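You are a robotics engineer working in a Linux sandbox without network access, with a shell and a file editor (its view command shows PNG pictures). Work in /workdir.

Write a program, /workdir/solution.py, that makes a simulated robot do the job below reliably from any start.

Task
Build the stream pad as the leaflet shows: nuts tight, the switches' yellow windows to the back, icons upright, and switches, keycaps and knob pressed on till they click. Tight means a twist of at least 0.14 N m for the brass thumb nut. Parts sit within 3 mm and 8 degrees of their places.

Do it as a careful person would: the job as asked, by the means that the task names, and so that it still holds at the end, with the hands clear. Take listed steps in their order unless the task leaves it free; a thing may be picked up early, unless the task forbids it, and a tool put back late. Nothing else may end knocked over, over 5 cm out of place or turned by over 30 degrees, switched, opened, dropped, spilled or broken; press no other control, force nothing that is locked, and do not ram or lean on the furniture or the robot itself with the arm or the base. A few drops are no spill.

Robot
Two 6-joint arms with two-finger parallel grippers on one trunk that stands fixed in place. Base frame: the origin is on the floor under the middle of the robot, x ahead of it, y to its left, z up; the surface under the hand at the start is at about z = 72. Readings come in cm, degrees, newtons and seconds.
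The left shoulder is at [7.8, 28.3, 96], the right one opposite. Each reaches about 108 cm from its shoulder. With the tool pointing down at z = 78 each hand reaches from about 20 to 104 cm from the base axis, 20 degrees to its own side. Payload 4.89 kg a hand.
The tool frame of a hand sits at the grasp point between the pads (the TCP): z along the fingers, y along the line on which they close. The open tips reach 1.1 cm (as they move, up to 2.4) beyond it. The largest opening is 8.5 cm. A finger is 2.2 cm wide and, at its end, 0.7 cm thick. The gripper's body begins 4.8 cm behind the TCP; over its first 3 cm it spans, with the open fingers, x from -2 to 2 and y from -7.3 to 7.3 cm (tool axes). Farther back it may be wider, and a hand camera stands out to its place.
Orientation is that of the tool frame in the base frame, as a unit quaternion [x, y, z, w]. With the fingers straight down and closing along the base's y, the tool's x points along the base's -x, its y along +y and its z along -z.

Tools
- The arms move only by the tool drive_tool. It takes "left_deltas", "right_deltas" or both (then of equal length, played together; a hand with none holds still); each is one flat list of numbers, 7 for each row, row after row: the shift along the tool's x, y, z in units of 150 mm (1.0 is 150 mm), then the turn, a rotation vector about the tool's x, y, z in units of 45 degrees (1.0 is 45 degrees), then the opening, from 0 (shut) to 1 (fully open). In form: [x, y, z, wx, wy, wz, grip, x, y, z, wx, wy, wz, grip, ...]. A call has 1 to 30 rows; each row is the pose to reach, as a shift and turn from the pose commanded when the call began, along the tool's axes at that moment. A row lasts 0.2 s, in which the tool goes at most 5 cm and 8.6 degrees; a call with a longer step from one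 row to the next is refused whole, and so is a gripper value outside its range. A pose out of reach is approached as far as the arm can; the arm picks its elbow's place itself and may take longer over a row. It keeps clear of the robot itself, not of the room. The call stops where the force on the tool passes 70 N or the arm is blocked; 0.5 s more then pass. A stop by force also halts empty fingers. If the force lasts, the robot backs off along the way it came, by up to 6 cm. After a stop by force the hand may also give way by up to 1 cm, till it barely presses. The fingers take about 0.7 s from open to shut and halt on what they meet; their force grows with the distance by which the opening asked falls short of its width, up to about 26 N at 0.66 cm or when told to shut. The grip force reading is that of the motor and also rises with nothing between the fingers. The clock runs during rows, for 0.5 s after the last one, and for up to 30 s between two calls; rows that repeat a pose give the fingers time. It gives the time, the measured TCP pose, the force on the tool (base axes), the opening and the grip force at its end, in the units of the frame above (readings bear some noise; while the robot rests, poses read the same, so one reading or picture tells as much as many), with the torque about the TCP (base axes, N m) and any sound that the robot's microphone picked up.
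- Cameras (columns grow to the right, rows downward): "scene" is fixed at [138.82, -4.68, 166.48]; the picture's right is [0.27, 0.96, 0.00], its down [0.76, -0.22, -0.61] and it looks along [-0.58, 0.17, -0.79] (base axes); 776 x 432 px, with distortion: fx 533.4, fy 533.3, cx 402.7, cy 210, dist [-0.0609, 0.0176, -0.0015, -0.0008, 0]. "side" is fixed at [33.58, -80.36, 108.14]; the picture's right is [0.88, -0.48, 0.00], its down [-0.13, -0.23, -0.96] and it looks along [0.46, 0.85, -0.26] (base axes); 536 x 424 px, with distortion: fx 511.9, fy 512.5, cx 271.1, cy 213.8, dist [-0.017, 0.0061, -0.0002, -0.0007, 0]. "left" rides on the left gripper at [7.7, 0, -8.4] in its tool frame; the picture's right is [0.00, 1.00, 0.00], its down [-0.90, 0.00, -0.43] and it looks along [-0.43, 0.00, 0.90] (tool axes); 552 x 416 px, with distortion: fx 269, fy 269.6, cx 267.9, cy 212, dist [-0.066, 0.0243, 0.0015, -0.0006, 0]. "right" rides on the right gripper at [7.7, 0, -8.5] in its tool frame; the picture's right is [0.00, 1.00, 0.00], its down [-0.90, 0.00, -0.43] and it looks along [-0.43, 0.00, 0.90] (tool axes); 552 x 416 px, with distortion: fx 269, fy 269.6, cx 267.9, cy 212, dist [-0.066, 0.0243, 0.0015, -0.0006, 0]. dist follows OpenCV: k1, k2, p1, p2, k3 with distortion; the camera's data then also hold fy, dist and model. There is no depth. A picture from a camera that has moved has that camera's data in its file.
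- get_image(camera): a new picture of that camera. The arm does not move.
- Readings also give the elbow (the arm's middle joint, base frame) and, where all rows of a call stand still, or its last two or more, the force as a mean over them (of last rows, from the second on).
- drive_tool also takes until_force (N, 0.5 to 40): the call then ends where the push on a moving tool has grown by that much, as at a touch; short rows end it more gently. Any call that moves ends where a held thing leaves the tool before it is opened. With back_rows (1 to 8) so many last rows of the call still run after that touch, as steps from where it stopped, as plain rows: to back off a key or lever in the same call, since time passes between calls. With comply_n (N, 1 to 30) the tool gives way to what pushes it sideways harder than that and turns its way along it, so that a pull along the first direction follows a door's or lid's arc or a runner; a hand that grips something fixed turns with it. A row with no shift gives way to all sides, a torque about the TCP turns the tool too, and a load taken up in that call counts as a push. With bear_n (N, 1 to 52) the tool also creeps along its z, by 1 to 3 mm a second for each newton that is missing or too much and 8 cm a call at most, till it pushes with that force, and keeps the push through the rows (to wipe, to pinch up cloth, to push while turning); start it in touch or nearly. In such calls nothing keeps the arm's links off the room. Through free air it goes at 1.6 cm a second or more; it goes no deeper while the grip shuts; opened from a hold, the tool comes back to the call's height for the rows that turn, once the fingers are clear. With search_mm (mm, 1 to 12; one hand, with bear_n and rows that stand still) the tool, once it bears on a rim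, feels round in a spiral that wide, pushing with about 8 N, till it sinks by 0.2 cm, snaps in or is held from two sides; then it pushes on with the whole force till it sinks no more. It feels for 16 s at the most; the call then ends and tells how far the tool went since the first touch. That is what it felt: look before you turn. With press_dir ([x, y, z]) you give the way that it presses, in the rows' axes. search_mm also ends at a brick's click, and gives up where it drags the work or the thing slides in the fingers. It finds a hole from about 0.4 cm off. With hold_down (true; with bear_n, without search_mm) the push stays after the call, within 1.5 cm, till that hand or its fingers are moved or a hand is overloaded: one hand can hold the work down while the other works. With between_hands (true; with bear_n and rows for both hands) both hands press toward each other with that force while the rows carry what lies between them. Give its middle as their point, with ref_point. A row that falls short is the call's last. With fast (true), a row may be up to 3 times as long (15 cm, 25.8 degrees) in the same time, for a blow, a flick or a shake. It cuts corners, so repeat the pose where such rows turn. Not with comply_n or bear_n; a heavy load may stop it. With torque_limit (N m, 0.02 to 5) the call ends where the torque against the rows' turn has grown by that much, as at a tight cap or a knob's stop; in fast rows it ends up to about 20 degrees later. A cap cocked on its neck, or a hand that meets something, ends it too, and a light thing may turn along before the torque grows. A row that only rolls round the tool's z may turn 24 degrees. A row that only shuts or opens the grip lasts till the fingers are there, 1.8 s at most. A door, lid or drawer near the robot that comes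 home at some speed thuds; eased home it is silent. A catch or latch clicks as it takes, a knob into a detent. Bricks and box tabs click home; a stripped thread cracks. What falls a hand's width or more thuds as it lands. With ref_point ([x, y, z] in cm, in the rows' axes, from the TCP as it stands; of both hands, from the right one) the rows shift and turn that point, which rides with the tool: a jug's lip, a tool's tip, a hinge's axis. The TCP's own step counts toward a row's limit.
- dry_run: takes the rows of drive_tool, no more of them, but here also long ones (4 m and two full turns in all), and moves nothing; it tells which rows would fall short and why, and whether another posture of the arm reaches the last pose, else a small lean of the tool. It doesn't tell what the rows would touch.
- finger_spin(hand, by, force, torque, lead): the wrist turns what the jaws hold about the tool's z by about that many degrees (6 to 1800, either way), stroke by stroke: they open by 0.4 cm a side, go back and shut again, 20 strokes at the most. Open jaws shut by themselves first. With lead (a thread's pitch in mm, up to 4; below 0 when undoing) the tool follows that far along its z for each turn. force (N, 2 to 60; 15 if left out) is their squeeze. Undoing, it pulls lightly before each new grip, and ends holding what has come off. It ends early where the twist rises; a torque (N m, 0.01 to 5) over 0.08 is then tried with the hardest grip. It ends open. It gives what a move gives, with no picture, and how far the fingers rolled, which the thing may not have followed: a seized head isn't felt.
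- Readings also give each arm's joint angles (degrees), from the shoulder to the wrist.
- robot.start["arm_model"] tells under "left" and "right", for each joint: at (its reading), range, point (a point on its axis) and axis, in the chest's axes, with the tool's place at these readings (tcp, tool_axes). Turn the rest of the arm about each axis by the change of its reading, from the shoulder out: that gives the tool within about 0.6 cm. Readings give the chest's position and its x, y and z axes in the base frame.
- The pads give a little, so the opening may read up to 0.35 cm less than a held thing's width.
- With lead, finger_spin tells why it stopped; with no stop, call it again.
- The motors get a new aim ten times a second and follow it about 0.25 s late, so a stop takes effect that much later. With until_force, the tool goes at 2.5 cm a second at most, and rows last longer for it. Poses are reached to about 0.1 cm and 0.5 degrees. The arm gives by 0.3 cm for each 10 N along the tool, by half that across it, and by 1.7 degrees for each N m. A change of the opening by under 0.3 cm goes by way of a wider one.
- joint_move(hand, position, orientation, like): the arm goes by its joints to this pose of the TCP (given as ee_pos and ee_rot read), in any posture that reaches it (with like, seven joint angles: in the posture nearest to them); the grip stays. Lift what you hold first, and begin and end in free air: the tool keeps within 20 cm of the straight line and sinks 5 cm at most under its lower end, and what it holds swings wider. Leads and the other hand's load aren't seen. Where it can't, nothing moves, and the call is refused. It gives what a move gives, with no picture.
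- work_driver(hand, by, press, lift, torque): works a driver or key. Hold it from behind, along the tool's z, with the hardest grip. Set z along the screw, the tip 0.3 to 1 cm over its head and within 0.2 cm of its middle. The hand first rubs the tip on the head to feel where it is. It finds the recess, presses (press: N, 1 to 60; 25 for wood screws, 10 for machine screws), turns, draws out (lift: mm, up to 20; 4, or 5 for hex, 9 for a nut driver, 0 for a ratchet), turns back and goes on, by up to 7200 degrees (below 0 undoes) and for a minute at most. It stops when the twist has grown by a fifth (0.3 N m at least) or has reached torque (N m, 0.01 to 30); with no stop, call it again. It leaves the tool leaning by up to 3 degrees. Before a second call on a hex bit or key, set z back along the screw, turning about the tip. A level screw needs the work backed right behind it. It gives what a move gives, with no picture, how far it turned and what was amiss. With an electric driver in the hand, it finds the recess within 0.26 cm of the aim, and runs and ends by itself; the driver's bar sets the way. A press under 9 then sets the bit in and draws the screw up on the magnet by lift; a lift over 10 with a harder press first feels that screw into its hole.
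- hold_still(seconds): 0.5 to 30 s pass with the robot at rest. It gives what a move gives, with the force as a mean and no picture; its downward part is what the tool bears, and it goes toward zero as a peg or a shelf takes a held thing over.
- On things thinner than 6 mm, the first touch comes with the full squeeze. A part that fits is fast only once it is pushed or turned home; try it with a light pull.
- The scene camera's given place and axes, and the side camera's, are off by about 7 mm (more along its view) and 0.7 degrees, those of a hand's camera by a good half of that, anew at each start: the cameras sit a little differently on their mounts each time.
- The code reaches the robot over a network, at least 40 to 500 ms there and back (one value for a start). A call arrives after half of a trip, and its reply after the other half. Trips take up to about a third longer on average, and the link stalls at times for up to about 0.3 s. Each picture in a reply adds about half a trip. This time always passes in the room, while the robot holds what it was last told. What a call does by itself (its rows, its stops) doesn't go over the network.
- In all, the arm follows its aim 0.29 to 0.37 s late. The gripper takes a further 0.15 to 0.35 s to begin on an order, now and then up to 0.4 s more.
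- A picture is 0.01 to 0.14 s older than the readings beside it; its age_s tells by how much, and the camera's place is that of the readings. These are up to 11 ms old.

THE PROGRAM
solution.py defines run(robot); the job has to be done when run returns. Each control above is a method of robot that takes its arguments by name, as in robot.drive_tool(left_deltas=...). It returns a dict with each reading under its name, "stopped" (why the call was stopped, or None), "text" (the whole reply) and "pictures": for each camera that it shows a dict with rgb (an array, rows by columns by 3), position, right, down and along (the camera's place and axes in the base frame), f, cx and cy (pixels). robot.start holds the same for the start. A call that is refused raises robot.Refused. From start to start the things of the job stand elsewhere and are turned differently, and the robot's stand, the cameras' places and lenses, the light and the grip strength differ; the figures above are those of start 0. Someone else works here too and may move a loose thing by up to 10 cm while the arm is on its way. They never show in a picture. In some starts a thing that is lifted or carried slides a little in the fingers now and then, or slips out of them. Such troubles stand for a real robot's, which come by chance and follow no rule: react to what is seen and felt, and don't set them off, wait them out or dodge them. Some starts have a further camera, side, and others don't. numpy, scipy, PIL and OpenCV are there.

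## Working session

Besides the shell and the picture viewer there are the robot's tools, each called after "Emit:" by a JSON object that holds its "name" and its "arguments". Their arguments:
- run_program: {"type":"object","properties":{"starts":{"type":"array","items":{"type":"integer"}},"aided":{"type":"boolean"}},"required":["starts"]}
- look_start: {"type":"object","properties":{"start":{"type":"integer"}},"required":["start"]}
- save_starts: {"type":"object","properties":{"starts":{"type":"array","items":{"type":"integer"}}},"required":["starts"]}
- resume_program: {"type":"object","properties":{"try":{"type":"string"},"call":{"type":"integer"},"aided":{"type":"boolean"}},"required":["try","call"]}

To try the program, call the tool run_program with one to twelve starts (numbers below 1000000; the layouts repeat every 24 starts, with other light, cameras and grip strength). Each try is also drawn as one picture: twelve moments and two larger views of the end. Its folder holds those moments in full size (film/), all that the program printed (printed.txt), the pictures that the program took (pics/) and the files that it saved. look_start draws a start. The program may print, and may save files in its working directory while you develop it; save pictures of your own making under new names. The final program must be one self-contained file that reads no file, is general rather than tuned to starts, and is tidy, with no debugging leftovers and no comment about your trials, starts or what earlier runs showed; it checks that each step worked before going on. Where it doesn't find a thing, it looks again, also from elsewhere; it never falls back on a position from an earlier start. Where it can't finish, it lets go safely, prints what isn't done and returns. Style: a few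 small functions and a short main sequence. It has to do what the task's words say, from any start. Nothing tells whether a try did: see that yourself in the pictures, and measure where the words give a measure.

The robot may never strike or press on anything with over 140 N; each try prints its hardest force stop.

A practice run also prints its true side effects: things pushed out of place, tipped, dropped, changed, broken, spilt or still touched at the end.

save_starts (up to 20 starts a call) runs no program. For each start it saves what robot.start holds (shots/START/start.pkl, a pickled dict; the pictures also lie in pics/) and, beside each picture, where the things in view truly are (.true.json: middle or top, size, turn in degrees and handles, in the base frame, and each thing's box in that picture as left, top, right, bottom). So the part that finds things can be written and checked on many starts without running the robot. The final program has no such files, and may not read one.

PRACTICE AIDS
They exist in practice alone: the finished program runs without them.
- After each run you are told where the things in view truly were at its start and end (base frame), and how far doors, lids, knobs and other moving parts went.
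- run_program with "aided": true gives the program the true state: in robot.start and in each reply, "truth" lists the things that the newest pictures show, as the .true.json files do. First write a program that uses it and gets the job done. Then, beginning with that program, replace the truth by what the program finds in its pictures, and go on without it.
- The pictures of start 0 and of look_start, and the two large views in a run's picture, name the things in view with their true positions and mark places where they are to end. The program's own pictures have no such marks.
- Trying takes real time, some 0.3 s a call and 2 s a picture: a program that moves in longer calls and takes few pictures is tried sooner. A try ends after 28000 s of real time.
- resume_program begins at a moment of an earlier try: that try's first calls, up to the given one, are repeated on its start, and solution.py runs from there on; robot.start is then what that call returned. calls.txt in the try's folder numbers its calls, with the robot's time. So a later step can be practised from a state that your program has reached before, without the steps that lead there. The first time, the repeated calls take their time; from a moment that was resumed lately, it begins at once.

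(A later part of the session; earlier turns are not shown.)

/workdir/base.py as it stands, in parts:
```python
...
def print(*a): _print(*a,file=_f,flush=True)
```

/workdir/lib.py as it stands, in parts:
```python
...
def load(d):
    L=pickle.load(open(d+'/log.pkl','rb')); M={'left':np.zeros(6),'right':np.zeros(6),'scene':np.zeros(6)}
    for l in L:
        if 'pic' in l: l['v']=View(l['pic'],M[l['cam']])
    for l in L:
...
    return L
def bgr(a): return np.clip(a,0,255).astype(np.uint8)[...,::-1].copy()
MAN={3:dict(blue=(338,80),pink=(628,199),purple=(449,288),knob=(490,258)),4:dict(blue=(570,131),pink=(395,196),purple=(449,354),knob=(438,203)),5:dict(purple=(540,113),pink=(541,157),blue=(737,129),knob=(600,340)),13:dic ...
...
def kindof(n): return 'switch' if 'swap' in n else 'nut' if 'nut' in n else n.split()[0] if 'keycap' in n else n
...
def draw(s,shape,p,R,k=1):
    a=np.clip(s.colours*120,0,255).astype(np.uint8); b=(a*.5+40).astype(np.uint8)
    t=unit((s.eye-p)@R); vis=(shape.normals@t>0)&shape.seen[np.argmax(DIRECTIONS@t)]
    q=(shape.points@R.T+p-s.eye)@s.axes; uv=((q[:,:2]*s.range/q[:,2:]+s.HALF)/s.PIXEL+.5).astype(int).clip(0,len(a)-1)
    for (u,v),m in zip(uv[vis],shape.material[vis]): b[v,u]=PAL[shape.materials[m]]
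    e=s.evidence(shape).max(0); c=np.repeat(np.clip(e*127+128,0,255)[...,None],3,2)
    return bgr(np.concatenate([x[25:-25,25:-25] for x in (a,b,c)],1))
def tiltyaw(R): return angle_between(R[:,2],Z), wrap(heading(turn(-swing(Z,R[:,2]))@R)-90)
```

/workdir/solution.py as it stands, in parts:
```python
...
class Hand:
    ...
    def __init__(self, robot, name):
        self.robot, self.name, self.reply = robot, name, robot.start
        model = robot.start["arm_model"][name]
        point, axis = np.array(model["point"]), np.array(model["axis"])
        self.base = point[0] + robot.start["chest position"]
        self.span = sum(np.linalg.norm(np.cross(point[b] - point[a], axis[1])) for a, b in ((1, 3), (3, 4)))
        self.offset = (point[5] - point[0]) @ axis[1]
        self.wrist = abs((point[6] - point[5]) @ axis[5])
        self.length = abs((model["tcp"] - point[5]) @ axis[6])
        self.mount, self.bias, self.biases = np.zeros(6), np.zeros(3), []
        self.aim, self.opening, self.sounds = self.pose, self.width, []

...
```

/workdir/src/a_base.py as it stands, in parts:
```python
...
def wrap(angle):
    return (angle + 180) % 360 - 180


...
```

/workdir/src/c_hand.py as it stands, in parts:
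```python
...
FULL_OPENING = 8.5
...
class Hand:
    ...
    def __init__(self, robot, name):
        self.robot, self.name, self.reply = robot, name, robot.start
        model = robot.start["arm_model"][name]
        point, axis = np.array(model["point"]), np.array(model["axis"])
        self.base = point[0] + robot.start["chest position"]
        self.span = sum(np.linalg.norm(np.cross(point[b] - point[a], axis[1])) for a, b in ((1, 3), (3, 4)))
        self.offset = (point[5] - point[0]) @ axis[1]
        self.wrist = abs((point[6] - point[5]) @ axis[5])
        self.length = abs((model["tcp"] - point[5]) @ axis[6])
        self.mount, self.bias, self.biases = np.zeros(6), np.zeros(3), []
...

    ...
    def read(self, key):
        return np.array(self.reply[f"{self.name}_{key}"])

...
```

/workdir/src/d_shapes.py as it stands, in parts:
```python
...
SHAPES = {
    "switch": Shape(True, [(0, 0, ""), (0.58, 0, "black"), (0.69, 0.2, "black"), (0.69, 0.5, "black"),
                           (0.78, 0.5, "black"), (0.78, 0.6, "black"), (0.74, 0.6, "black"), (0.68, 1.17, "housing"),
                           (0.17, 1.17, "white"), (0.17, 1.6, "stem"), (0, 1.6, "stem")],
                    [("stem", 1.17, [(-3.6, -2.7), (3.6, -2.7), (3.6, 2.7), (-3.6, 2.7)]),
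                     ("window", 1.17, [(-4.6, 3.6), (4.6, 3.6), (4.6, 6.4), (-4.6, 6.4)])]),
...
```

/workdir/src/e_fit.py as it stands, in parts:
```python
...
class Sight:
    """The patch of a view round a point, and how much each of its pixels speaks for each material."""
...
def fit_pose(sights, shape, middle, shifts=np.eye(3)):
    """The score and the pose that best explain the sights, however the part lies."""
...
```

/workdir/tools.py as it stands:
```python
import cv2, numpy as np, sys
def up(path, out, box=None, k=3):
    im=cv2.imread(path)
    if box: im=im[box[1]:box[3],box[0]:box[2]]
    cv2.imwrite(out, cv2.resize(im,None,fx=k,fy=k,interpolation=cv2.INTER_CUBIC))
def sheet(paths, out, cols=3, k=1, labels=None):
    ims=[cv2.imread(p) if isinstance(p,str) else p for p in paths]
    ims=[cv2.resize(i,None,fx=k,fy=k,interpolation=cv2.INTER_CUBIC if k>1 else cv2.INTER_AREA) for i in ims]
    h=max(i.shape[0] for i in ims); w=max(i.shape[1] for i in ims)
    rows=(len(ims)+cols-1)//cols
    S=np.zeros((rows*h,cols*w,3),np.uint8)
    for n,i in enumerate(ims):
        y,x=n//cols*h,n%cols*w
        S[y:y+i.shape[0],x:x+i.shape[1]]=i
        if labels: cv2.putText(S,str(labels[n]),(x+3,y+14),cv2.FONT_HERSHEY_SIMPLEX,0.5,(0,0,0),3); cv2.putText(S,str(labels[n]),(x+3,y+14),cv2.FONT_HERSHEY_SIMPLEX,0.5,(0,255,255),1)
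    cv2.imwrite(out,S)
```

Emit:
{"name": "run_program", "arguments": {"starts": [27,28,29,31,33,35,37,39,40,43,44,46], "aided": true}}

```text
start 27: the program ran to its end; ended at 1 s after 2 calls; force stops 0; side effects: none; picture: runs/015_start27/film.png
truly, at the start (base frame, cm): pad circuit board middle [76.7, 24.5, 74.8], turned -90.0 degrees; plate foam middle [85.7, 24.5, 74.1], turned -90.0 degrees; switch plate middle [94.7, 24.5, 74.0], turned -90.0 degrees; brass thumb nut middle [64.4, -2.5, 72.7], turned -149.0 degrees; brass thumb nut middle [94.0, -14.8, 73.6], turned -38.0 degrees; hot swap switch middle [84.9, -43.7, 72.8], turned -99.0 degrees; hot swap switch middle [66.4, -12.3, 72.7], turned 42.0 degrees; hot swap switch middle [89.4, -8.7, 73.7], turned 51.0 degrees; hot swap switch middle [72.8, -25.5, 73.7], turned 124.0 degrees; hot swap switch middle [70.3, -3.7, 73.7], turned 17.0 degrees; hot swap switch middle [100.7, -17.8, 73.7], turned -58.0 degrees; hot swap switch middle [75.4, -29.0, 73.7], turned -23.0 degrees; red icon keycap middle [68.5, -22.7, 72.9], turned 112.0 degrees; orange icon keycap middle [86.3, -16.3, 73.4], turned -45.0 degrees; yellow icon keycap middle [100.8, -35.4, 73.4], turned -22.0 degrees; green icon keycap middle [76.1, -38.8, 73.4], turned 60.0 degrees
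truly, at the end (base frame, cm): pad circuit board middle [76.7, 24.5, 74.8], turned -90.0 degrees; plate foam middle [85.7, 24.5, 74.1], turned -90.0 degrees; switch plate middle [94.7, 24.5, 74.0], turned -90.0 degrees; brass thumb nut middle [64.4, -2.5, 72.7], turned -149.0 degrees; brass thumb nut middle [94.0, -14.8, 73.6], turned -38.0 degrees; hot swap switch middle [84.9, -43.7, 72.8], turned -99.0 degrees; hot swap switch middle [66.4, -12.3, 72.7], turned 42.0 degrees; hot swap switch middle [89.4, -8.7, 73.7], turned 51.0 degrees; hot swap switch middle [72.8, -25.5, 73.7], turned 124.0 degrees; hot swap switch middle [70.3, -3.7, 73.7], turned 17.0 degrees; hot swap switch middle [100.7, -17.8, 73.7], turned -58.0 degrees; hot swap switch middle [75.4, -29.0, 73.7], turned -23.0 degrees; red icon keycap middle [68.5, -22.7, 72.9], turned 112.0 degrees; orange icon keycap middle [86.3, -16.3, 73.4], turned -45.0 degrees; yellow icon keycap middle [100.8, -35.4, 73.4], turned -22.0 degrees; green icon keycap middle [76.1, -38.8, 73.4], turned 60.0 degrees
": True} if brisk else {}))
  File "solution.py", line 182, in drive
    self.reply = self.robot.drive_tool(**{self.name + "_deltas": np.ravel(rows).tolist()}, **options)
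                 ~~~~~~~~~~~~~~~~~~~~~^^^^^^^^^^^^^^^^^^^^^^^^^^^^^^^^^^^^^^^^^^^^^^^^^^^^^^^^^^^^^^^
  File "solution.py", line 789, in call
    r=getattr(s._r,name)(**k); s.n+=1
    return self._answer()
           ~~~~~~~~~~~~^^
Refused: 1.0047058823529411 is not a number from 0 to 1

start 28: the program ran to its end; ended at 0 s after 2 calls; force stops 0; side effects: none; picture: runs/015_start28/film.png
truly, at the start (base frame, cm): pad circuit board middle [66.7, 34.5, 74.8], turned -90.0 degrees; plate foam middle [75.7, 34.5, 74.1], turned -90.0 degrees; switch plate middle [84.7, 34.5, 74.0], turned -90.0 degrees; brass thumb nut middle [97.2, 14.5, 72.7], turned 1.0 degrees; brass thumb nut middle [58.3, 14.3, 73.0], turned 56.0 degrees; hot swap switch middle [86.3, 16.2, 73.7], turned 169.0 degrees; hot swap switch middle [60.7, -14.7, 73.7], turned -97.0 degrees; hot swap switch middle [76.5, -30.1, 73.8], turned 69.0 degrees; hot swap switch middle [93.2, -20.7, 72.8], turned 10.0 degrees; hot swap switch middle [87.1, -10.6, 73.7], turned 121.0 degrees; hot swap switch middle [73.0, -25.8, 73.7], turned -70.0 degrees; hot swap switch middle [66.4, -10.8, 73.7], turned -128.0 degrees; red icon keycap middle [91.1, 1.2, 73.4], turned -93.0 degrees; orange icon keycap middle [67.7, -26.0, 73.4], turned 95.0 degrees; yellow icon keycap middle [58.5, -0.2, 72.9], turned -126.0 degrees; green icon keycap middle [91.6, -36.3, 72.5], turned 139.0 degrees
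truly, at the end (base frame, cm): pad circuit board middle [66.7, 34.5, 74.8], turned -90.0 degrees; plate foam middle [75.7, 34.5, 74.1], turned -90.0 degrees; switch plate middle [84.7, 34.5, 74.0], turned -90.0 degrees; brass thumb nut middle [97.2, 14.5, 72.7], turned 1.0 degrees; brass thumb nut middle [58.3, 14.3, 73.0], turned 56.0 degrees; hot swap switch middle [86.3, 16.2, 73.7], turned 169.0 degrees; hot swap switch middle [60.7, -14.7, 73.7], turned -97.0 degrees; hot swap switch middle [76.5, -30.1, 73.8], turned 69.0 degrees; hot swap switch middle [93.2, -20.7, 72.8], turned 10.0 degrees; hot swap switch middle [87.1, -10.6, 73.7], turned 121.0 degrees; hot swap switch middle [73.0, -25.8, 73.7], turned -70.0 degrees; hot swap switch middle [66.4, -10.8, 73.7], turned -128.0 degrees; red icon keycap middle [91.1, 1.2, 73.4], turned -93.0 degrees; orange icon keycap middle [67.7, -26.0, 73.4], turned 95.0 degrees; yellow icon keycap middle [58.5, -0.2, 72.9], turned -126.0 degrees; green icon keycap middle [91.6, -36.3, 72.5], turned 139.0 degrees
": True} if brisk else {}))
  File "solution.py", line 182, in drive
    self.reply = self.robot.drive_tool(**{self.name + "_deltas": np.ravel(rows).tolist()}, **options)
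                 ~~~~~~~~~~~~~~~~~~~~~^^^^^^^^^^^^^^^^^^^^^^^^^^^^^^^^^^^^^^^^^^^^^^^^^^^^^^^^^^^^^^^
  File "solution.py", line 789, in call
    r=getattr(s._r,name)(**k); s.n+=1
    return self._answer()
           ~~~~~~~~~~~~^^
Refused: 1.0023529411764704 is not a number from 0 to 1

start 29: the program ran to its end; ended at 141 s after 116 calls; force stops 0; side effects: none; picture: runs/015_start29/film.png
truly, at the start (base frame, cm): pad circuit board middle [66.7, 24.5, 74.8], turned -90.0 degrees; plate foam middle [75.7, 24.5, 74.1], turned -90.0 degrees; switch plate middle [84.7, 24.5, 74.0], turned -90.0 degrees; brass thumb nut middle [81.9, 8.7, 73.6], turned 125.0 degrees; brass thumb nut middle [90.7, -7.2, 73.6], turned 123.0 degrees; hot swap switch middle [61.2, -9.4, 73.7], turned 44.0 degrees; hot swap switch middle [93.2, -36.4, 72.7], turned -117.0 degrees; hot swap switch middle [69.4, -40.5, 73.7], turned -154.0 degrees; hot swap switch middle [88.5, -34.7, 73.7], turned -65.0 degrees; hot swap switch middle [78.4, 3.3, 73.7], turned 15.0 degrees; hot swap switch middle [90.5, -1.6, 73.7], turned 145.0 degrees; hot swap switch middle [58.1, -18.4, 72.8], turned 29.0 degrees; red icon keycap middle [68.5, -30.6, 73.4], turned 155.0 degrees; orange icon keycap middle [58.9, 6.4, 73.0], turned 142.0 degrees; yellow icon keycap middle [73.2, -41.0, 73.4], turned -170.0 degrees; green icon keycap middle [71.2, -25.6, 73.4], turned -164.0 degrees
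truly, at the end (base frame, cm): pad circuit board middle [66.7, 24.5, 74.8], turned -90.0 degrees; plate foam middle [75.7, 24.5, 74.1], turned -90.0 degrees; switch plate middle [84.7, 24.5, 74.0], turned -90.0 degrees; brass thumb nut middle [81.9, 8.7, 73.6], turned 126.0 degrees; brass thumb nut middle [90.7, -7.2, 73.6], turned 123.0 degrees; hot swap switch middle [61.2, -9.4, 73.7], turned 44.0 degrees; hot swap switch middle [93.2, -36.4, 72.7], turned -117.0 degrees; hot swap switch middle [69.4, -40.5, 73.7], turned -153.0 degrees; hot swap switch middle [88.5, -34.7, 73.7], turned -65.0 degrees; hot swap switch middle [78.4, 3.3, 73.7], turned 15.0 degrees; hot swap switch middle [90.5, -1.6, 73.7], turned 145.0 degrees; hot swap switch middle [58.1, -18.4, 72.8], turned 29.0 degrees; red icon keycap middle [68.5, -30.6, 73.4], turned 155.0 degrees; orange icon keycap middle [58.9, 6.4, 73.0], turned 142.0 degrees; yellow icon keycap middle [73.2, -41.0, 73.4], turned -170.0 degrees; green icon keycap middle [71.2, -25.6, 73.4], turned -164.0 degrees

start 31: the program ran to its end; ended at 0 s after 2 calls; force stops 0; side effects: none; picture: runs/015_start31/film.png
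truly, at the start (base frame, cm): pad circuit board middle [66.7, 24.5, 74.8], turned -90.0 degrees; plate foam middle [75.7, 24.5, 74.1], turned -90.0 degrees; switch plate middle [84.7, 24.5, 74.0], turned -90.0 degrees; brass thumb nut middle [78.0, -2.2, 73.6], turned 116.0 degrees; brass thumb nut middle [67.4, 12.3, 73.6], turned 135.0 degrees; hot swap switch middle [62.2, -16.7, 73.7], turned -87.0 degrees; hot swap switch middle [63.3, -21.0, 73.7], turned 119.0 degrees; hot swap switch middle [89.4, -9.7, 73.7], turned 107.0 degrees; hot swap switch middle [60.4, -25.1, 73.7], turned -43.0 degrees; hot swap switch middle [92.7, 1.3, 72.8], turned -176.0 degrees; hot swap switch middle [60.8, -35.6, 73.7], turned 98.0 degrees; hot swap switch middle [72.5, -24.9, 73.7], turned -76.0 degrees; red icon keycap middle [58.9, -0.4, 73.0], turned -167.0 degrees; orange icon keycap middle [67.7, -39.5, 73.4], turned -92.0 degrees; yellow icon keycap middle [63.0, 0.4, 73.4], turned 146.0 degrees; green icon keycap middle [88.3, -51.2, 72.5], turned -51.0 degrees
truly, at the end (base frame, cm): pad circuit board middle [66.7, 24.5, 74.8], turned -90.0 degrees; plate foam middle [75.7, 24.5, 74.1], turned -90.0 degrees; switch plate middle [84.7, 24.5, 74.0], turned -90.0 degrees; brass thumb nut middle [78.0, -2.2, 73.6], turned 116.0 degrees; brass thumb nut middle [67.4, 12.3, 73.6], turned 135.0 degrees; hot swap switch middle [62.2, -16.7, 73.7], turned -87.0 degrees; hot swap switch middle [63.3, -21.0, 73.7], turned 119.0 degrees; hot swap switch middle [89.4, -9.7, 73.7], turned 107.0 degrees; hot swap switch middle [60.4, -25.1, 73.7], turned -43.0 degrees; hot swap switch middle [92.7, 1.3, 72.8], turned -176.0 degrees; hot swap switch middle [60.8, -35.6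, 73.7], turned 98.0 degrees; hot swap switch middle [72.5, -24.9, 73.7], turned -76.0 degrees; red icon keycap middle [58.9, -0.4, 73.0], turned -167.0 degrees; orange icon keycap middle [67.7, -39.5, 73.4], turned -92.0 degrees; yellow icon keycap middle [63.0, 0.4, 73.4], turned 146.0 degrees; green icon keycap middle [88.3, -51.2, 72.5], turned -51.0 degrees
": True} if brisk else {}))
  File "solution.py", line 182, in drive
    self.reply = self.robot.drive_tool(**{self.name + "_deltas": np.ravel(rows).tolist()}, **options)
                 ~~~~~~~~~~~~~~~~~~~~~^^^^^^^^^^^^^^^^^^^^^^^^^^^^^^^^^^^^^^^^^^^^^^^^^^^^^^^^^^^^^^^
  File "solution.py", line 789, in call
    r=getattr(s._r,name)(**k); s.n+=1
    return self._answer()
           ~~~~~~~~~~~~^^
Refused: 1.0023529411764704 is not a number from 0 to 1

start 33: the program ran to its end; ended at 1 s after 2 calls; force stops 0; side effects: none; picture: runs/015_start33/film.png
truly, at the start (base frame, cm): pad circuit board middle [71.7, 29.5, 74.8], turned -90.0 degrees; plate foam middle [80.7, 29.5, 74.1], turned -90.0 degrees; switch plate middle [89.7, 29.5, 74.0], turned -90.0 degrees; brass thumb nut middle [85.3, -6.7, 73.6], turned 140.0 degrees; brass thumb nut middle [69.0, 9.6, 73.6], turned 69.0 degrees; hot swap switch middle [89.2, 11.5, 73.7], turned 19.0 degrees; hot swap switch middle [65.7, -19.5, 73.7], turned 164.0 degrees; hot swap switch middle [74.7, -37.9, 72.8], turned 18.0 degrees; hot swap switch middle [70.9, -20.4, 73.7], turned 177.0 degrees; hot swap switch middle [94.5, -21.6, 73.7], turned -178.0 degrees; hot swap switch middle [61.2, -9.9, 72.8], turned -118.0 degrees; hot swap switch middle [88.2, -12.3, 73.7], turned -80.0 degrees; red icon keycap middle [97.5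, -0.7, 73.0], turned 171.0 degrees; orange icon keycap middle [63.9, -18.2, 72.9], turned 99.0 degrees; yellow icon keycap middle [78.4, -14.5, 73.4], turned 180.0 degrees; green icon keycap middle [65.7, 1.6, 73.4], turned -84.0 degrees
truly, at the end (base frame, cm): pad circuit board middle [71.7, 29.5, 74.8], turned -90.0 degrees; plate foam middle [80.7, 29.5, 74.1], turned -90.0 degrees; switch plate middle [89.7, 29.5, 74.0], turned -90.0 degrees; brass thumb nut middle [85.3, -6.7, 73.6], turned 140.0 degrees; brass thumb nut middle [69.0, 9.6, 73.6], turned 69.0 degrees; hot swap switch middle [89.2, 11.5, 73.7], turned 19.0 degrees; hot swap switch middle [65.7, -19.5, 73.7], turned 164.0 degrees; hot swap switch middle [74.7, -37.9, 72.8], turned 18.0 degrees; hot swap switch middle [70.9, -20.4, 73.7], turned 177.0 degrees; hot swap switch middle [94.5, -21.6, 73.7], turned -178.0 degrees; hot swap switch middle [61.2, -9.9, 72.8], turned -118.0 degrees; hot swap switch middle [88.2, -12.3, 73.7], turned -80.0 degrees; red icon keycap middle [97.5, -0.7, 73.0], turned 171.0 degrees; orange icon keycap middle [63.9, -18.2, 72.9], turned 99.0 degrees; yellow icon keycap middle [78.4, -14.5, 73.4], turned 180.0 degrees; green icon keycap middle [65.7, 1.6, 73.4], turned -84.0 degrees
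": True} if brisk else {}))
  File "solution.py", line 182, in drive
    self.reply = self.robot.drive_tool(**{self.name + "_deltas": np.ravel(rows).tolist()}, **options)
                 ~~~~~~~~~~~~~~~~~~~~~^^^^^^^^^^^^^^^^^^^^^^^^^^^^^^^^^^^^^^^^^^^^^^^^^^^^^^^^^^^^^^^
  File "solution.py", line 789, in call
    r=getattr(s._r,name)(**k); s.n+=1
    return self._answer()
           ~~~~~~~~~~~~^^
Refused: 1.0047058823529411 is not a number from 0 to 1

start 35: the program ran to its end; ended at 0 s after 2 calls; force stops 0; side effects: none; picture: runs/015_start35/film.png
truly, at the start (base frame, cm): pad circuit board middle [71.7, 34.5, 74.8], turned -90.0 degrees; plate foam middle [80.7, 34.5, 74.1], turned -90.0 degrees; switch plate middle [89.7, 34.5, 74.0], turned -90.0 degrees; brass thumb nut middle [86.8, 16.3, 73.6], turned -155.0 degrees; brass thumb nut middle [91.0, 20.8, 73.6], turned 59.0 degrees; hot swap switch middle [93.9, -18.7, 73.7], turned -166.0 degrees; hot swap switch middle [70.6, -29.0, 73.7], turned -116.0 degrees; hot swap switch middle [81.2, -19.3, 73.7], turned -169.0 degrees; hot swap switch middle [77.0, -8.8, 73.7], turned -158.0 degrees; hot swap switch middle [66.5, -29.3, 73.7], turned 86.0 degrees; hot swap switch middle [62.4, -18.5, 72.7], turned 159.0 degrees; hot swap switch middle [78.3, -4.9, 73.7], turned 130.0 degrees; red icon keycap middle [97.5, -0.4, 72.9], turned 101.0 degrees; orange icon keycap middle [67.1, -21.9, 73.4], turned 156.0 degrees; yellow icon keycap middle [93.2, 6.6, 73.4], turned 39.0 degrees; green icon keycap middle [59.1, 6.8, 72.5], turned 32.0 degrees
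truly, at the end (base frame, cm): pad circuit board middle [71.7, 34.5, 74.8], turned -90.0 degrees; plate foam middle [80.7, 34.5, 74.1], turned -90.0 degrees; switch plate middle [89.7, 34.5, 74.0], turned -90.0 degrees; brass thumb nut middle [86.8, 16.3, 73.6], turned -155.0 degrees; brass thumb nut middle [91.0, 20.8, 73.6], turned 59.0 degrees; hot swap switch middle [93.9, -18.7, 73.7], turned -166.0 degrees; hot swap switch middle [70.6, -29.0, 73.7], turned -116.0 degrees; hot swap switch middle [81.2, -19.3, 73.7], turned -169.0 degrees; hot swap switch middle [77.0, -8.8, 73.7], turned -158.0 degrees; hot swap switch middle [66.5, -29.3, 73.7], turned 86.0 degrees; hot swap switch middle [62.4, -18.5, 72.7], turned 159.0 degrees; hot swap switch middle [78.3, -4.9, 73.7], turned 130.0 degrees; red icon keycap middle [97.5, -0.4, 72.9], turned 101.0 degrees; orange icon keycap middle [67.1, -21.9, 73.4], turned 156.0 degrees; yellow icon keycap middle [93.2, 6.6, 73.4], turned 39.0 degrees; green icon keycap middle [59.1, 6.8, 72.5], turned 32.0 degrees
": True} if brisk else {}))
  File "solution.py", line 182, in drive
    self.reply = self.robot.drive_tool(**{self.name + "_deltas": np.ravel(rows).tolist()}, **options)
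                 ~~~~~~~~~~~~~~~~~~~~~^^^^^^^^^^^^^^^^^^^^^^^^^^^^^^^^^^^^^^^^^^^^^^^^^^^^^^^^^^^^^^^
  File "solution.py", line 789, in call
    r=getattr(s._r,name)(**k); s.n+=1
    return self._answer()
           ~~~~~~~~~~~~^^
Refused: 1.0047058823529411 is not a number from 0 to 1

start 37: the program ran to its end; ended at 0 s after 2 calls; force stops 0; side effects: none; picture: runs/015_start37/film.png
truly, at the start (base frame, cm): pad circuit board middle [71.7, 39.5, 74.8], turned -90.0 degrees; plate foam middle [80.7, 39.5, 74.1], turned -90.0 degrees; switch plate middle [89.7, 39.5, 74.0], turned -90.0 degrees; brass thumb nut middle [66.4, 21.5, 73.6], turned 6.0 degrees; brass thumb nut middle [103.2, 12.8, 72.7], turned -25.0 degrees; hot swap switch middle [65.2, -0.7, 73.7], turned -61.0 degrees; hot swap switch middle [61.8, -2.8, 72.8], turned 62.0 degrees; hot swap switch middle [69.5, -25.1, 73.7], turned 110.0 degrees; hot swap switch middle [83.2, -9.1, 73.7], turned 93.0 degrees; hot swap switch middle [61.0, 6.1, 72.8], turned 124.0 degrees; hot swap switch middle [97.6, -30.0, 72.7], turned 11.0 degrees; hot swap switch middle [65.6, 3.7, 73.7], turned -140.0 degrees; red icon keycap middle [85.4, 21.1, 73.4], turned 96.0 degrees; orange icon keycap middle [99.4, 1.8, 72.5], turned -172.0 degrees; yellow icon keycap middle [93.7, -20.7, 73.4], turned 134.0 degrees; green icon keycap middle [102.9, -30.7, 72.5], turned 4.0 degrees
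truly, at the end (base frame, cm): pad circuit board middle [71.7, 39.5, 74.8], turned -90.0 degrees; plate foam middle [80.7, 39.5, 74.1], turned -90.0 degrees; switch plate middle [89.7, 39.5, 74.0], turned -90.0 degrees; brass thumb nut middle [66.4, 21.5, 73.6], turned 6.0 degrees; brass thumb nut middle [103.2, 12.8, 72.7], turned -25.0 degrees; hot swap switch middle [65.2, -0.7, 73.7], turned -61.0 degrees; hot swap switch middle [61.8, -2.8, 72.8], turned 62.0 degrees; hot swap switch middle [69.5, -25.1, 73.7], turned 110.0 degrees; hot swap switch middle [83.2, -9.1, 73.7], turned 93.0 degrees; hot swap switch middle [61.0, 6.1, 72.8], turned 124.0 degrees; hot swap switch middle [97.6, -30.0, 72.7], turned 11.0 degrees; hot swap switch middle [65.6, 3.7, 73.7], turned -140.0 degrees; red icon keycap middle [85.4, 21.1, 73.4], turned 96.0 degrees; orange icon keycap middle [99.4, 1.8, 72.5], turned -172.0 degrees; yellow icon keycap middle [93.7, -20.7, 73.4], turned 134.0 degrees; green icon keycap middle [102.9, -30.7, 72.5], turned 4.0 degrees
": True} if brisk else {}))
  File "solution.py", line 182, in drive
    self.reply = self.robot.drive_tool(**{self.name + "_deltas": np.ravel(rows).tolist()}, **options)
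                 ~~~~~~~~~~~~~~~~~~~~~^^^^^^^^^^^^^^^^^^^^^^^^^^^^^^^^^^^^^^^^^^^^^^^^^^^^^^^^^^^^^^^
  File "solution.py", line 789, in call
    r=getattr(s._r,name)(**k); s.n+=1
    return self._answer()
           ~~~~~~~~~~~~^^
Refused: 1.0035294117647058 is not a number from 0 to 1

start 39: the program ran to its end; ended at 0 s after 2 calls; force stops 0; side effects: none; picture: runs/015_start39/film.png
truly, at the start (base frame, cm): pad circuit board middle [76.7, 44.5, 74.8], turned -90.0 degrees; plate foam middle [85.7, 44.5, 74.1], turned -90.0 degrees; switch plate middle [94.7, 44.5, 74.0], turned -90.0 degrees; brass thumb nut middle [69.8, 25.9, 73.6], turned 5.0 degrees; brass thumb nut middle [71.0, 46.6, 73.6], turned 137.0 degrees; hot swap switch middle [92.3, 24.4, 73.7], turned 68.0 degrees; hot swap switch middle [71.1, 7.9, 73.7], turned 103.0 degrees; hot swap switch middle [75.8, 5.1, 73.7], turned -70.0 degrees; hot swap switch middle [98.8, -23.1, 72.8], turned 130.0 degrees; hot swap switch middle [89.5, -24.5, 72.8], turned 84.0 degrees; hot swap switch middle [92.3, -0.7, 73.7], turned 12.0 degrees; hot swap switch middle [85.1, -13.7, 73.7], turned -117.0 degrees; red icon keycap middle [65.4, 10.9, 72.5], turned -131.0 degrees; orange icon keycap middle [65.5, 16.1, 72.5], turned -55.0 degrees; yellow icon keycap middle [81.7, -16.9, 73.4], turned -96.0 degrees; green icon keycap middle [68.7, -0.1, 72.9], turned -100.0 degrees
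truly, at the end (base frame, cm): pad circuit board middle [76.7, 44.5, 74.8], turned -90.0 degrees; plate foam middle [85.7, 44.5, 74.1], turned -90.0 degrees; switch plate middle [94.7, 44.5, 74.0], turned -90.0 degrees; brass thumb nut middle [69.8, 25.9, 73.6], turned 5.0 degrees; brass thumb nut middle [71.0, 46.6, 73.6], turned 137.0 degrees; hot swap switch middle [92.3, 24.4, 73.7], turned 68.0 degrees; hot swap switch middle [71.1, 7.9, 73.7], turned 103.0 degrees; hot swap switch middle [75.8, 5.1, 73.7], turned -70.0 degrees; hot swap switch middle [98.8, -23.1, 72.8], turned 130.0 degrees; hot swap switch middle [89.5, -24.5, 72.8], turned 84.0 degrees; hot swap switch middle [92.3, -0.7, 73.7], turned 12.0 degrees; hot swap switch middle [85.1, -13.7, 73.7], turned -117.0 degrees; red icon keycap middle [65.4, 10.9, 72.5], turned -131.0 degrees; orange icon keycap middle [65.5, 16.1, 72.5], turned -55.0 degrees; yellow icon keycap middle [81.7, -16.9, 73.4], turned -96.0 degrees; green icon keycap middle [68.7, -0.1, 72.9], turned -100.0 degrees
": True} if brisk else {}))
  File "solution.py", line 182, in drive
    self.reply = self.robot.drive_tool(**{self.name + "_deltas": np.ravel(rows).tolist()}, **options)
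                 ~~~~~~~~~~~~~~~~~~~~~^^^^^^^^^^^^^^^^^^^^^^^^^^^^^^^^^^^^^^^^^^^^^^^^^^^^^^^^^^^^^^^
  File "solution.py", line 789, in call
    r=getattr(s._r,name)(**k); s.n+=1
    return self._answer()
           ~~~~~~~~~~~~^^
Refused: 1.0023529411764704 is not a number from 0 to 1

start 40: the program ran to its end; ended at 1 s after 2 calls; force stops 0; side effects: none; picture: runs/015_start40/film.png
truly, at the start (base frame, cm): pad circuit board middle [71.7, 29.5, 74.8], turned -90.0 degrees; plate foam middle [80.7, 29.5, 74.1], turned -90.0 degrees; switch plate middle [89.7, 29.5, 74.0], turned -90.0 degrees; brass thumb nut middle [59.4, -1.6, 72.7], turned 11.0 degrees; brass thumb nut middle [88.3, 12.7, 73.6], turned -48.0 degrees; hot swap switch middle [76.4, -30.7, 73.7], turned 47.0 degrees; hot swap switch middle [66.5, -15.5, 73.7], turned 102.0 degrees; hot swap switch middle [87.8, -39.9, 72.8], turned -123.0 degrees; hot swap switch middle [62.1, -18.2, 72.8], turned 107.0 degrees; hot swap switch middle [83.5, -10.4, 73.7], turned -161.0 degrees; hot swap switch middle [92.1, -7.7, 73.7], turned 42.0 degrees; hot swap switch middle [79.8, -12.6, 73.7], turned 125.0 degrees; red icon keycap middle [68.1, 4.6, 73.4], turned -77.0 degrees; orange icon keycap middle [96.0, -35.5, 73.4], turned 173.0 degrees; yellow icon keycap middle [97.3, 1.1, 73.0], turned -91.0 degrees; green icon keycap middle [93.4, -30.9, 73.4], turned -16.0 degrees
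truly, at the end (base frame, cm): pad circuit board middle [71.7, 29.5, 74.8], turned -90.0 degrees; plate foam middle [80.7, 29.5, 74.1], turned -90.0 degrees; switch plate middle [89.7, 29.5, 74.0], turned -90.0 degrees; brass thumb nut middle [59.4, -1.6, 72.7], turned 11.0 degrees; brass thumb nut middle [88.3, 12.7, 73.6], turned -48.0 degrees; hot swap switch middle [76.4, -30.7, 73.7], turned 47.0 degrees; hot swap switch middle [66.5, -15.5, 73.7], turned 102.0 degrees; hot swap switch middle [87.8, -39.9, 72.8], turned -123.0 degrees; hot swap switch middle [62.1, -18.2, 72.8], turned 107.0 degrees; hot swap switch middle [83.5, -10.4, 73.7], turned -161.0 degrees; hot swap switch middle [92.1, -7.7, 73.7], turned 42.0 degrees; hot swap switch middle [79.8, -12.6, 73.7], turned 125.0 degrees; red icon keycap middle [68.1, 4.6, 73.4], turned -77.0 degrees; orange icon keycap middle [96.0, -35.5, 73.4], turned 173.0 degrees; yellow icon keycap middle [97.3, 1.1, 73.0], turned -91.0 degrees; green icon keycap middle [93.4, -30.9, 73.4], turned -16.0 degrees
": True} if brisk else {}))
  File "solution.py", line 182, in drive
    self.reply = self.robot.drive_tool(**{self.name + "_deltas": np.ravel(rows).tolist()}, **options)
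                 ~~~~~~~~~~~~~~~~~~~~~^^^^^^^^^^^^^^^^^^^^^^^^^^^^^^^^^^^^^^^^^^^^^^^^^^^^^^^^^^^^^^^
  File "solution.py", line 789, in call
    r=getattr(s._r,name)(**k); s.n+=1
    return self._answer()
           ~~~~~~~~~~~~^^
Refused: 1.0035294117647058 is not a number from 0 to 1

start 43: the program ran to its end; ended at 131 s after 117 calls; force stops 0; side effects: none; picture: runs/015_start43/film.png
truly, at the start (base frame, cm): pad circuit board middle [66.7, 24.5, 74.8], turned -90.0 degrees; plate foam middle [75.7, 24.5, 74.1], turned -90.0 degrees; switch plate middle [84.7, 24.5, 74.0], turned -90.0 degrees; brass thumb nut middle [93.0, 13.6, 73.0], turned -84.0 degrees; brass thumb nut middle [64.5, 3.8, 73.6], turned 139.0 degrees; hot swap switch middle [86.6, 2.4, 73.7], turned 105.0 degrees; hot swap switch middle [64.5, -38.9, 73.7], turned -173.0 degrees; hot swap switch middle [91.0, -28.3, 73.7], turned 48.0 degrees; hot swap switch middle [80.8, -14.7, 73.7], turned 117.0 degrees; hot swap switch middle [58.3, -25.6, 72.8], turned 5.0 degrees; hot swap switch middle [75.3, -44.0, 72.8], turned 135.0 degrees; hot swap switch middle [57.7, -20.5, 72.8], turned 96.0 degrees; red icon keycap middle [64.5, -24.6, 73.4], turned -48.0 degrees; orange icon keycap middle [100.1, -41.6, 72.5], turned -12.0 degrees; yellow icon keycap middle [89.7, -32.5, 73.4], turned 10.0 degrees; green icon keycap middle [85.4, -16.9, 73.4], turned 87.0 degrees
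truly, at the end (base frame, cm): pad circuit board middle [66.7, 24.5, 74.8], turned -90.0 degrees; plate foam middle [75.7, 24.5, 74.1], turned -90.0 degrees; switch plate middle [84.7, 24.5, 74.0], turned -90.0 degrees; brass thumb nut middle [93.0, 13.6, 73.0], turned -84.0 degrees; brass thumb nut middle [64.5, 3.8, 73.6], turned 139.0 degrees; hot swap switch middle [86.6, 2.4, 73.7], turned 105.0 degrees; hot swap switch middle [64.5, -38.9, 73.7], turned -173.0 degrees; hot swap switch middle [91.0, -28.3, 73.7], turned 48.0 degrees; hot swap switch middle [80.8, -14.7, 73.7], turned 117.0 degrees; hot swap switch middle [58.3, -25.6, 72.8], turned 5.0 degrees; hot swap switch middle [75.3, -44.0, 72.8], turned 135.0 degrees; hot swap switch middle [57.7, -20.5, 72.8], turned 96.0 degrees; red icon keycap middle [64.5, -24.6, 73.4], turned -48.0 degrees; orange icon keycap middle [100.1, -41.6, 72.5], turned -12.0 degrees; yellow icon keycap middle [89.7, -32.5, 73.4], turned 10.0 degrees; green icon keycap middle [85.4, -16.9, 73.4], turned 87.0 degrees

start 44: the program ran to its end; ended at 0 s after 2 calls; force stops 0; side effects: none; picture: runs/015_start44/film.png
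truly, at the start (base frame, cm): pad circuit board middle [66.7, 34.5, 74.8], turned -90.0 degrees; plate foam middle [75.7, 34.5, 74.1], turned -90.0 degrees; switch plate middle [84.7, 34.5, 74.0], turned -90.0 degrees; brass thumb nut middle [56.5, 16.0, 72.7], turned -49.0 degrees; brass thumb nut middle [56.9, 26.5, 72.7], turned -121.0 degrees; hot swap switch middle [90.3, -34.5, 72.8], turned -22.0 degrees; hot swap switch middle [63.0, -24.5, 73.7], turned -9.0 degrees; hot swap switch middle [80.8, 3.4, 73.7], turned 35.0 degrees; hot swap switch middle [90.2, -8.1, 73.7], turned 159.0 degrees; hot swap switch middle [94.0, -12.4, 72.7], turned -34.0 degrees; hot swap switch middle [92.6, -19.5, 72.8], turned -178.0 degrees; hot swap switch middle [66.0, -17.1, 73.7], turned 130.0 degrees; red icon keycap middle [67.5, -28.4, 73.4], turned 94.0 degrees; orange icon keycap middle [81.6, -32.7, 72.8], turned 97.0 degrees; yellow icon keycap middle [62.2, 8.3, 73.4], turned -20.0 degrees; green icon keycap middle [89.6, 7.2, 73.4], turned 123.0 degrees
truly, at the end (base frame, cm): pad circuit board middle [66.7, 34.5, 74.8], turned -90.0 degrees; plate foam middle [75.7, 34.5, 74.1], turned -90.0 degrees; switch plate middle [84.7, 34.5, 74.0], turned -90.0 degrees; brass thumb nut middle [56.5, 16.0, 72.7], turned -49.0 degrees; brass thumb nut middle [56.9, 26.5, 72.7], turned -121.0 degrees; hot swap switch middle [90.3, -34.5, 72.8], turned -22.0 degrees; hot swap switch middle [63.0, -24.5, 73.7], turned -9.0 degrees; hot swap switch middle [80.8, 3.4, 73.7], turned 35.0 degrees; hot swap switch middle [90.2, -8.1, 73.7], turned 159.0 degrees; hot swap switch middle [94.0, -12.4, 72.7], turned -34.0 degrees; hot swap switch middle [92.6, -19.5, 72.8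], turned -178.0 degrees; hot swap switch middle [66.0, -17.1, 73.7], turned 130.0 degrees; red icon keycap middle [67.5, -28.4, 73.4], turned 94.0 degrees; orange icon keycap middle [81.6, -32.7, 72.8], turned 97.0 degrees; yellow icon keycap middle [62.2, 8.3, 73.4], turned -20.0 degrees; green icon keycap middle [89.6, 7.2, 73.4], turned 123.0 degrees
": True} if brisk else {}))
  File "solution.py", line 182, in drive
    self.reply = self.robot.drive_tool(**{self.name + "_deltas": np.ravel(rows).tolist()}, **options)
                 ~~~~~~~~~~~~~~~~~~~~~^^^^^^^^^^^^^^^^^^^^^^^^^^^^^^^^^^^^^^^^^^^^^^^^^^^^^^^^^^^^^^^
  File "solution.py", line 789, in call
    r=getattr(s._r,name)(**k); s.n+=1
    return self._answer()
           ~~~~~~~~~~~~^^
Refused: 1.0035294117647058 is not a number from 0 to 1

start 46: the program ran to its end; ended at 0 s after 2 calls; force stops 0; side effects: none; picture: runs/015_start46/film.png
truly, at the start (base frame, cm): pad circuit board middle [71.7, 29.5, 74.8], turned -90.0 degrees; plate foam middle [80.7, 29.5, 74.1], turned -90.0 degrees; switch plate middle [89.7, 29.5, 74.0], turned -90.0 degrees; brass thumb nut middle [63.8, 18.0, 72.9], turned -99.0 degrees; brass thumb nut middle [67.6, -12.9, 73.6], turned 93.0 degrees; hot swap switch middle [71.1, -22.5, 73.7], turned 136.0 degrees; hot swap switch middle [60.9, -17.5, 72.8], turned 67.0 degrees; hot swap switch middle [77.4, -13.7, 73.7], turned 147.0 degrees; hot swap switch middle [71.5, -38.4, 72.7], turned 9.0 degrees; hot swap switch middle [66.0, -28.5, 73.7], turned -43.0 degrees; hot swap switch middle [90.0, -39.5, 72.8], turned -33.0 degrees; hot swap switch middle [90.0, 3.9, 73.7], turned -20.0 degrees; red icon keycap middle [78.9, -39.6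, 72.5], turned 133.0 degrees; orange icon keycap middle [96.5, -2.1, 73.4], turned -65.0 degrees; yellow icon keycap middle [69.3, 1.8, 73.4], turned -4.0 degrees; green icon keycap middle [82.5, 2.9, 73.4], turned 105.0 degrees
truly, at the end (base frame, cm): pad circuit board middle [71.7, 29.5, 74.8], turned -90.0 degrees; plate foam middle [80.7, 29.5, 74.1], turned -90.0 degrees; switch plate middle [89.7, 29.5, 74.0], turned -90.0 degrees; brass thumb nut middle [63.8, 18.0, 72.9], turned -99.0 degrees; brass thumb nut middle [67.6, -12.9, 73.6], turned 93.0 degrees; hot swap switch middle [71.1, -22.5, 73.7], turned 136.0 degrees; hot swap switch middle [60.9, -17.5, 72.8], turned 67.0 degrees; hot swap switch middle [77.4, -13.7, 73.7], turned 147.0 degrees; hot swap switch middle [71.5, -38.4, 72.7], turned 9.0 degrees; hot swap switch middle [66.0, -28.5, 73.7], turned -43.0 degrees; hot swap switch middle [90.0, -39.5, 72.8], turned -33.0 degrees; hot swap switch middle [90.0, 3.9, 73.7], turned -20.0 degrees; red icon keycap middle [78.9, -39.6, 72.5], turned 133.0 degrees; orange icon keycap middle [96.5, -2.1, 73.4], turned -65.0 degrees; yellow icon keycap middle [69.3, 1.8, 73.4], turned -4.0 degrees; green icon keycap middle [82.5, 2.9, 73.4], turned 105.0 degrees
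": True} if brisk else {}))
  File "solution.py", line 182, in drive
    self.reply = self.robot.drive_tool(**{self.name + "_deltas": np.ravel(rows).tolist()}, **options)
                 ~~~~~~~~~~~~~~~~~~~~~^^^^^^^^^^^^^^^^^^^^^^^^^^^^^^^^^^^^^^^^^^^^^^^^^^^^^^^^^^^^^^^
  File "solution.py", line 789, in call
    r=getattr(s._r,name)(**k); s.n+=1
    return self._answer()
           ~~~~~~~~~~~~^^
Refused: 1.0023529411764704 is not a number from 0 to 1
```

```bash
cd /workdir; for d in runs/015*; do echo $d $(grep -a '^!' $d/log.txt | cut -c1-200 | tail -5); done
```

```text
runs/015_start27 ! Traceback (most recent call last): ! wall 2 cpu 1
runs/015_start28 ! Traceback (most recent call last): ! wall 2 cpu 1
runs/015_start29 ! [75.94 -3.5 72.85] -0.18697076793207 [-0.05 0.11 -0.31 -0.29 -0.3 0.45] [ 0.08 -0.17 -0.05 -0.07 0.03 0.16] 16 ! wall 203 cpu 8
runs/015_start31 ! Traceback (most recent call last): ! wall 2 cpu 1
runs/015_start33 ! Traceback (most recent call last): ! wall 2 cpu 1
runs/015_start35 ! Traceback (most recent call last): ! wall 2 cpu 1
runs/015_start37 ! Traceback (most recent call last): ! wall 2 cpu 1
runs/015_start39 ! Traceback (most recent call last): ! wall 2 cpu 1
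runs/015_start40 ! Traceback (most recent call last): ! wall 2 cpu 1
runs/015_start43 ! [75.59 -3.44 72.82] -0.10761134417759088 [-0.2 0.25 0.24 -0.03 -0.03 -0.17] [-0.24 -0.3 0.1 0.32 0.21 -0.04] 16 ! wall 182 cpu 7
runs/015_start44 ! Traceback (most recent call last): ! wall 2 cpu 1
runs/015_start46 ! Traceback (most recent call last): ! wall 2 cpu 1
```

```bash
cd /workdir && python3 - <<'E'
s=open('src/c_hand.py').read()
s=s.replace("self.aim, self.opening, self.sounds = self.pose, self.width, []","self.aim, self.opening, self.sounds = self.pose, FULL_OPENING, []")
open('src/c_hand.py','w').write(s)
s=open('lib.py').read()
s=s.replace("    return L\n","    for l in L:\n        if l['tag']=='state':\n            for h in l['mounts']: M[h][:]=l['mounts'][h]\n    return L\n",1)
open('lib.py','w').write(s)
E
cat > t9.py <<'E'
from lib import *
ims=[];lab=[];E={}
for d in sys.argv[1:]:
    L=load(d); C=[l for l in L if l['tag']=='close']; done=set(); s=d[-2:]
    for l in C:
        t=l['part']; key=tuple(t['centre'])
        if key in done: continue
        done.add(key); V=[m['v'] for m in C if tuple(m['part']['centre'])==key]; k=kindof(t['name']); c=np.array(t['centre'])
        S=[Sight(v,c) for v in V]; sc,p,R=fit_pose(S,SHAPES[k],c+np.random.normal(size=3)*.15); ti,ya=tiltyaw(R)
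        tt=max(t['tilt'],0); known=t['tilt']>=0
        bad=abs(ti-tt)>10 or (known and k!='nut' and tt<50 and abs(wrap(ya-t['yaw']))>6)
        E.setdefault(k if k in('switch','nut','knob') else 'cap',[]).append([sc,*((p-c)*known),abs(ti-tt)])
        if bad:
            print(s,k,len(V),'sc %.2f'%sc,p-c,'tilt %.0f/%d yaw %.0f/%d'%(ti,t['tilt'],ya,t['yaw']))
            ims.append(np.concatenate([draw(x,SHAPES[k],p,R) for x in S],0)); lab.append(f'{s} {k}')
for k,e in E.items(): e=np.array(e); print(k,len(e),'mean',e.mean(0),'sd',e.std(0),'min score %.2f'%e[:,0].min())
if ims: sheet(ims[:15],'tmp/a.png',5,1.1,lab)
E
python3 t9.py runs/015_start29 runs/015_start43
```

```text
29 knob 2 sc -2.14 [-0.14 -0.07 -1.18] tilt 21/-1 yaw -102/0
29 nut 2 sc 3.26 [ 0.02 -0.1   0.1 ] tilt 28/0 yaw -111/123
29 nut 2 sc 3.49 [ 0.19 -0.13  0.06] tilt 68/0 yaw -60/125
43 yellow 2 sc 2.74 [-0.15  0.    0.07] tilt 16/0 yaw -172/10
43 switch 2 sc 1.23 [-0.07 -0.03  0.11] tilt 13/0 yaw 7/5
43 nut 2 sc 3.53 [ 0.07 -0.02  0.05] tilt 66/0 yaw -72/139
43 nut 2 sc 2.07 [ 0.02  0.02 -0.21] tilt 76/90 yaw -113/-84
cap 14 mean [ 2.76 -0.02 -0.02  0.03  2.96] sd [0.14 0.08 0.03 0.08 3.78] min score 2.45
switch 14 mean [ 1.27 -0.04 -0.04  0.05  4.23] sd [0.34 0.1  0.02 0.04 3.23] min score 0.48
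knob 2 mean [ 0.55  0.    0.    0.   11.98] sd [2.69 0.   0.   0.   9.28] min score -2.14
nut 4 mean [ 3.09  0.08 -0.06 -0.   43.84] sd [ 0.59  0.07  0.06  0.12 23.61] min score 2.07
```

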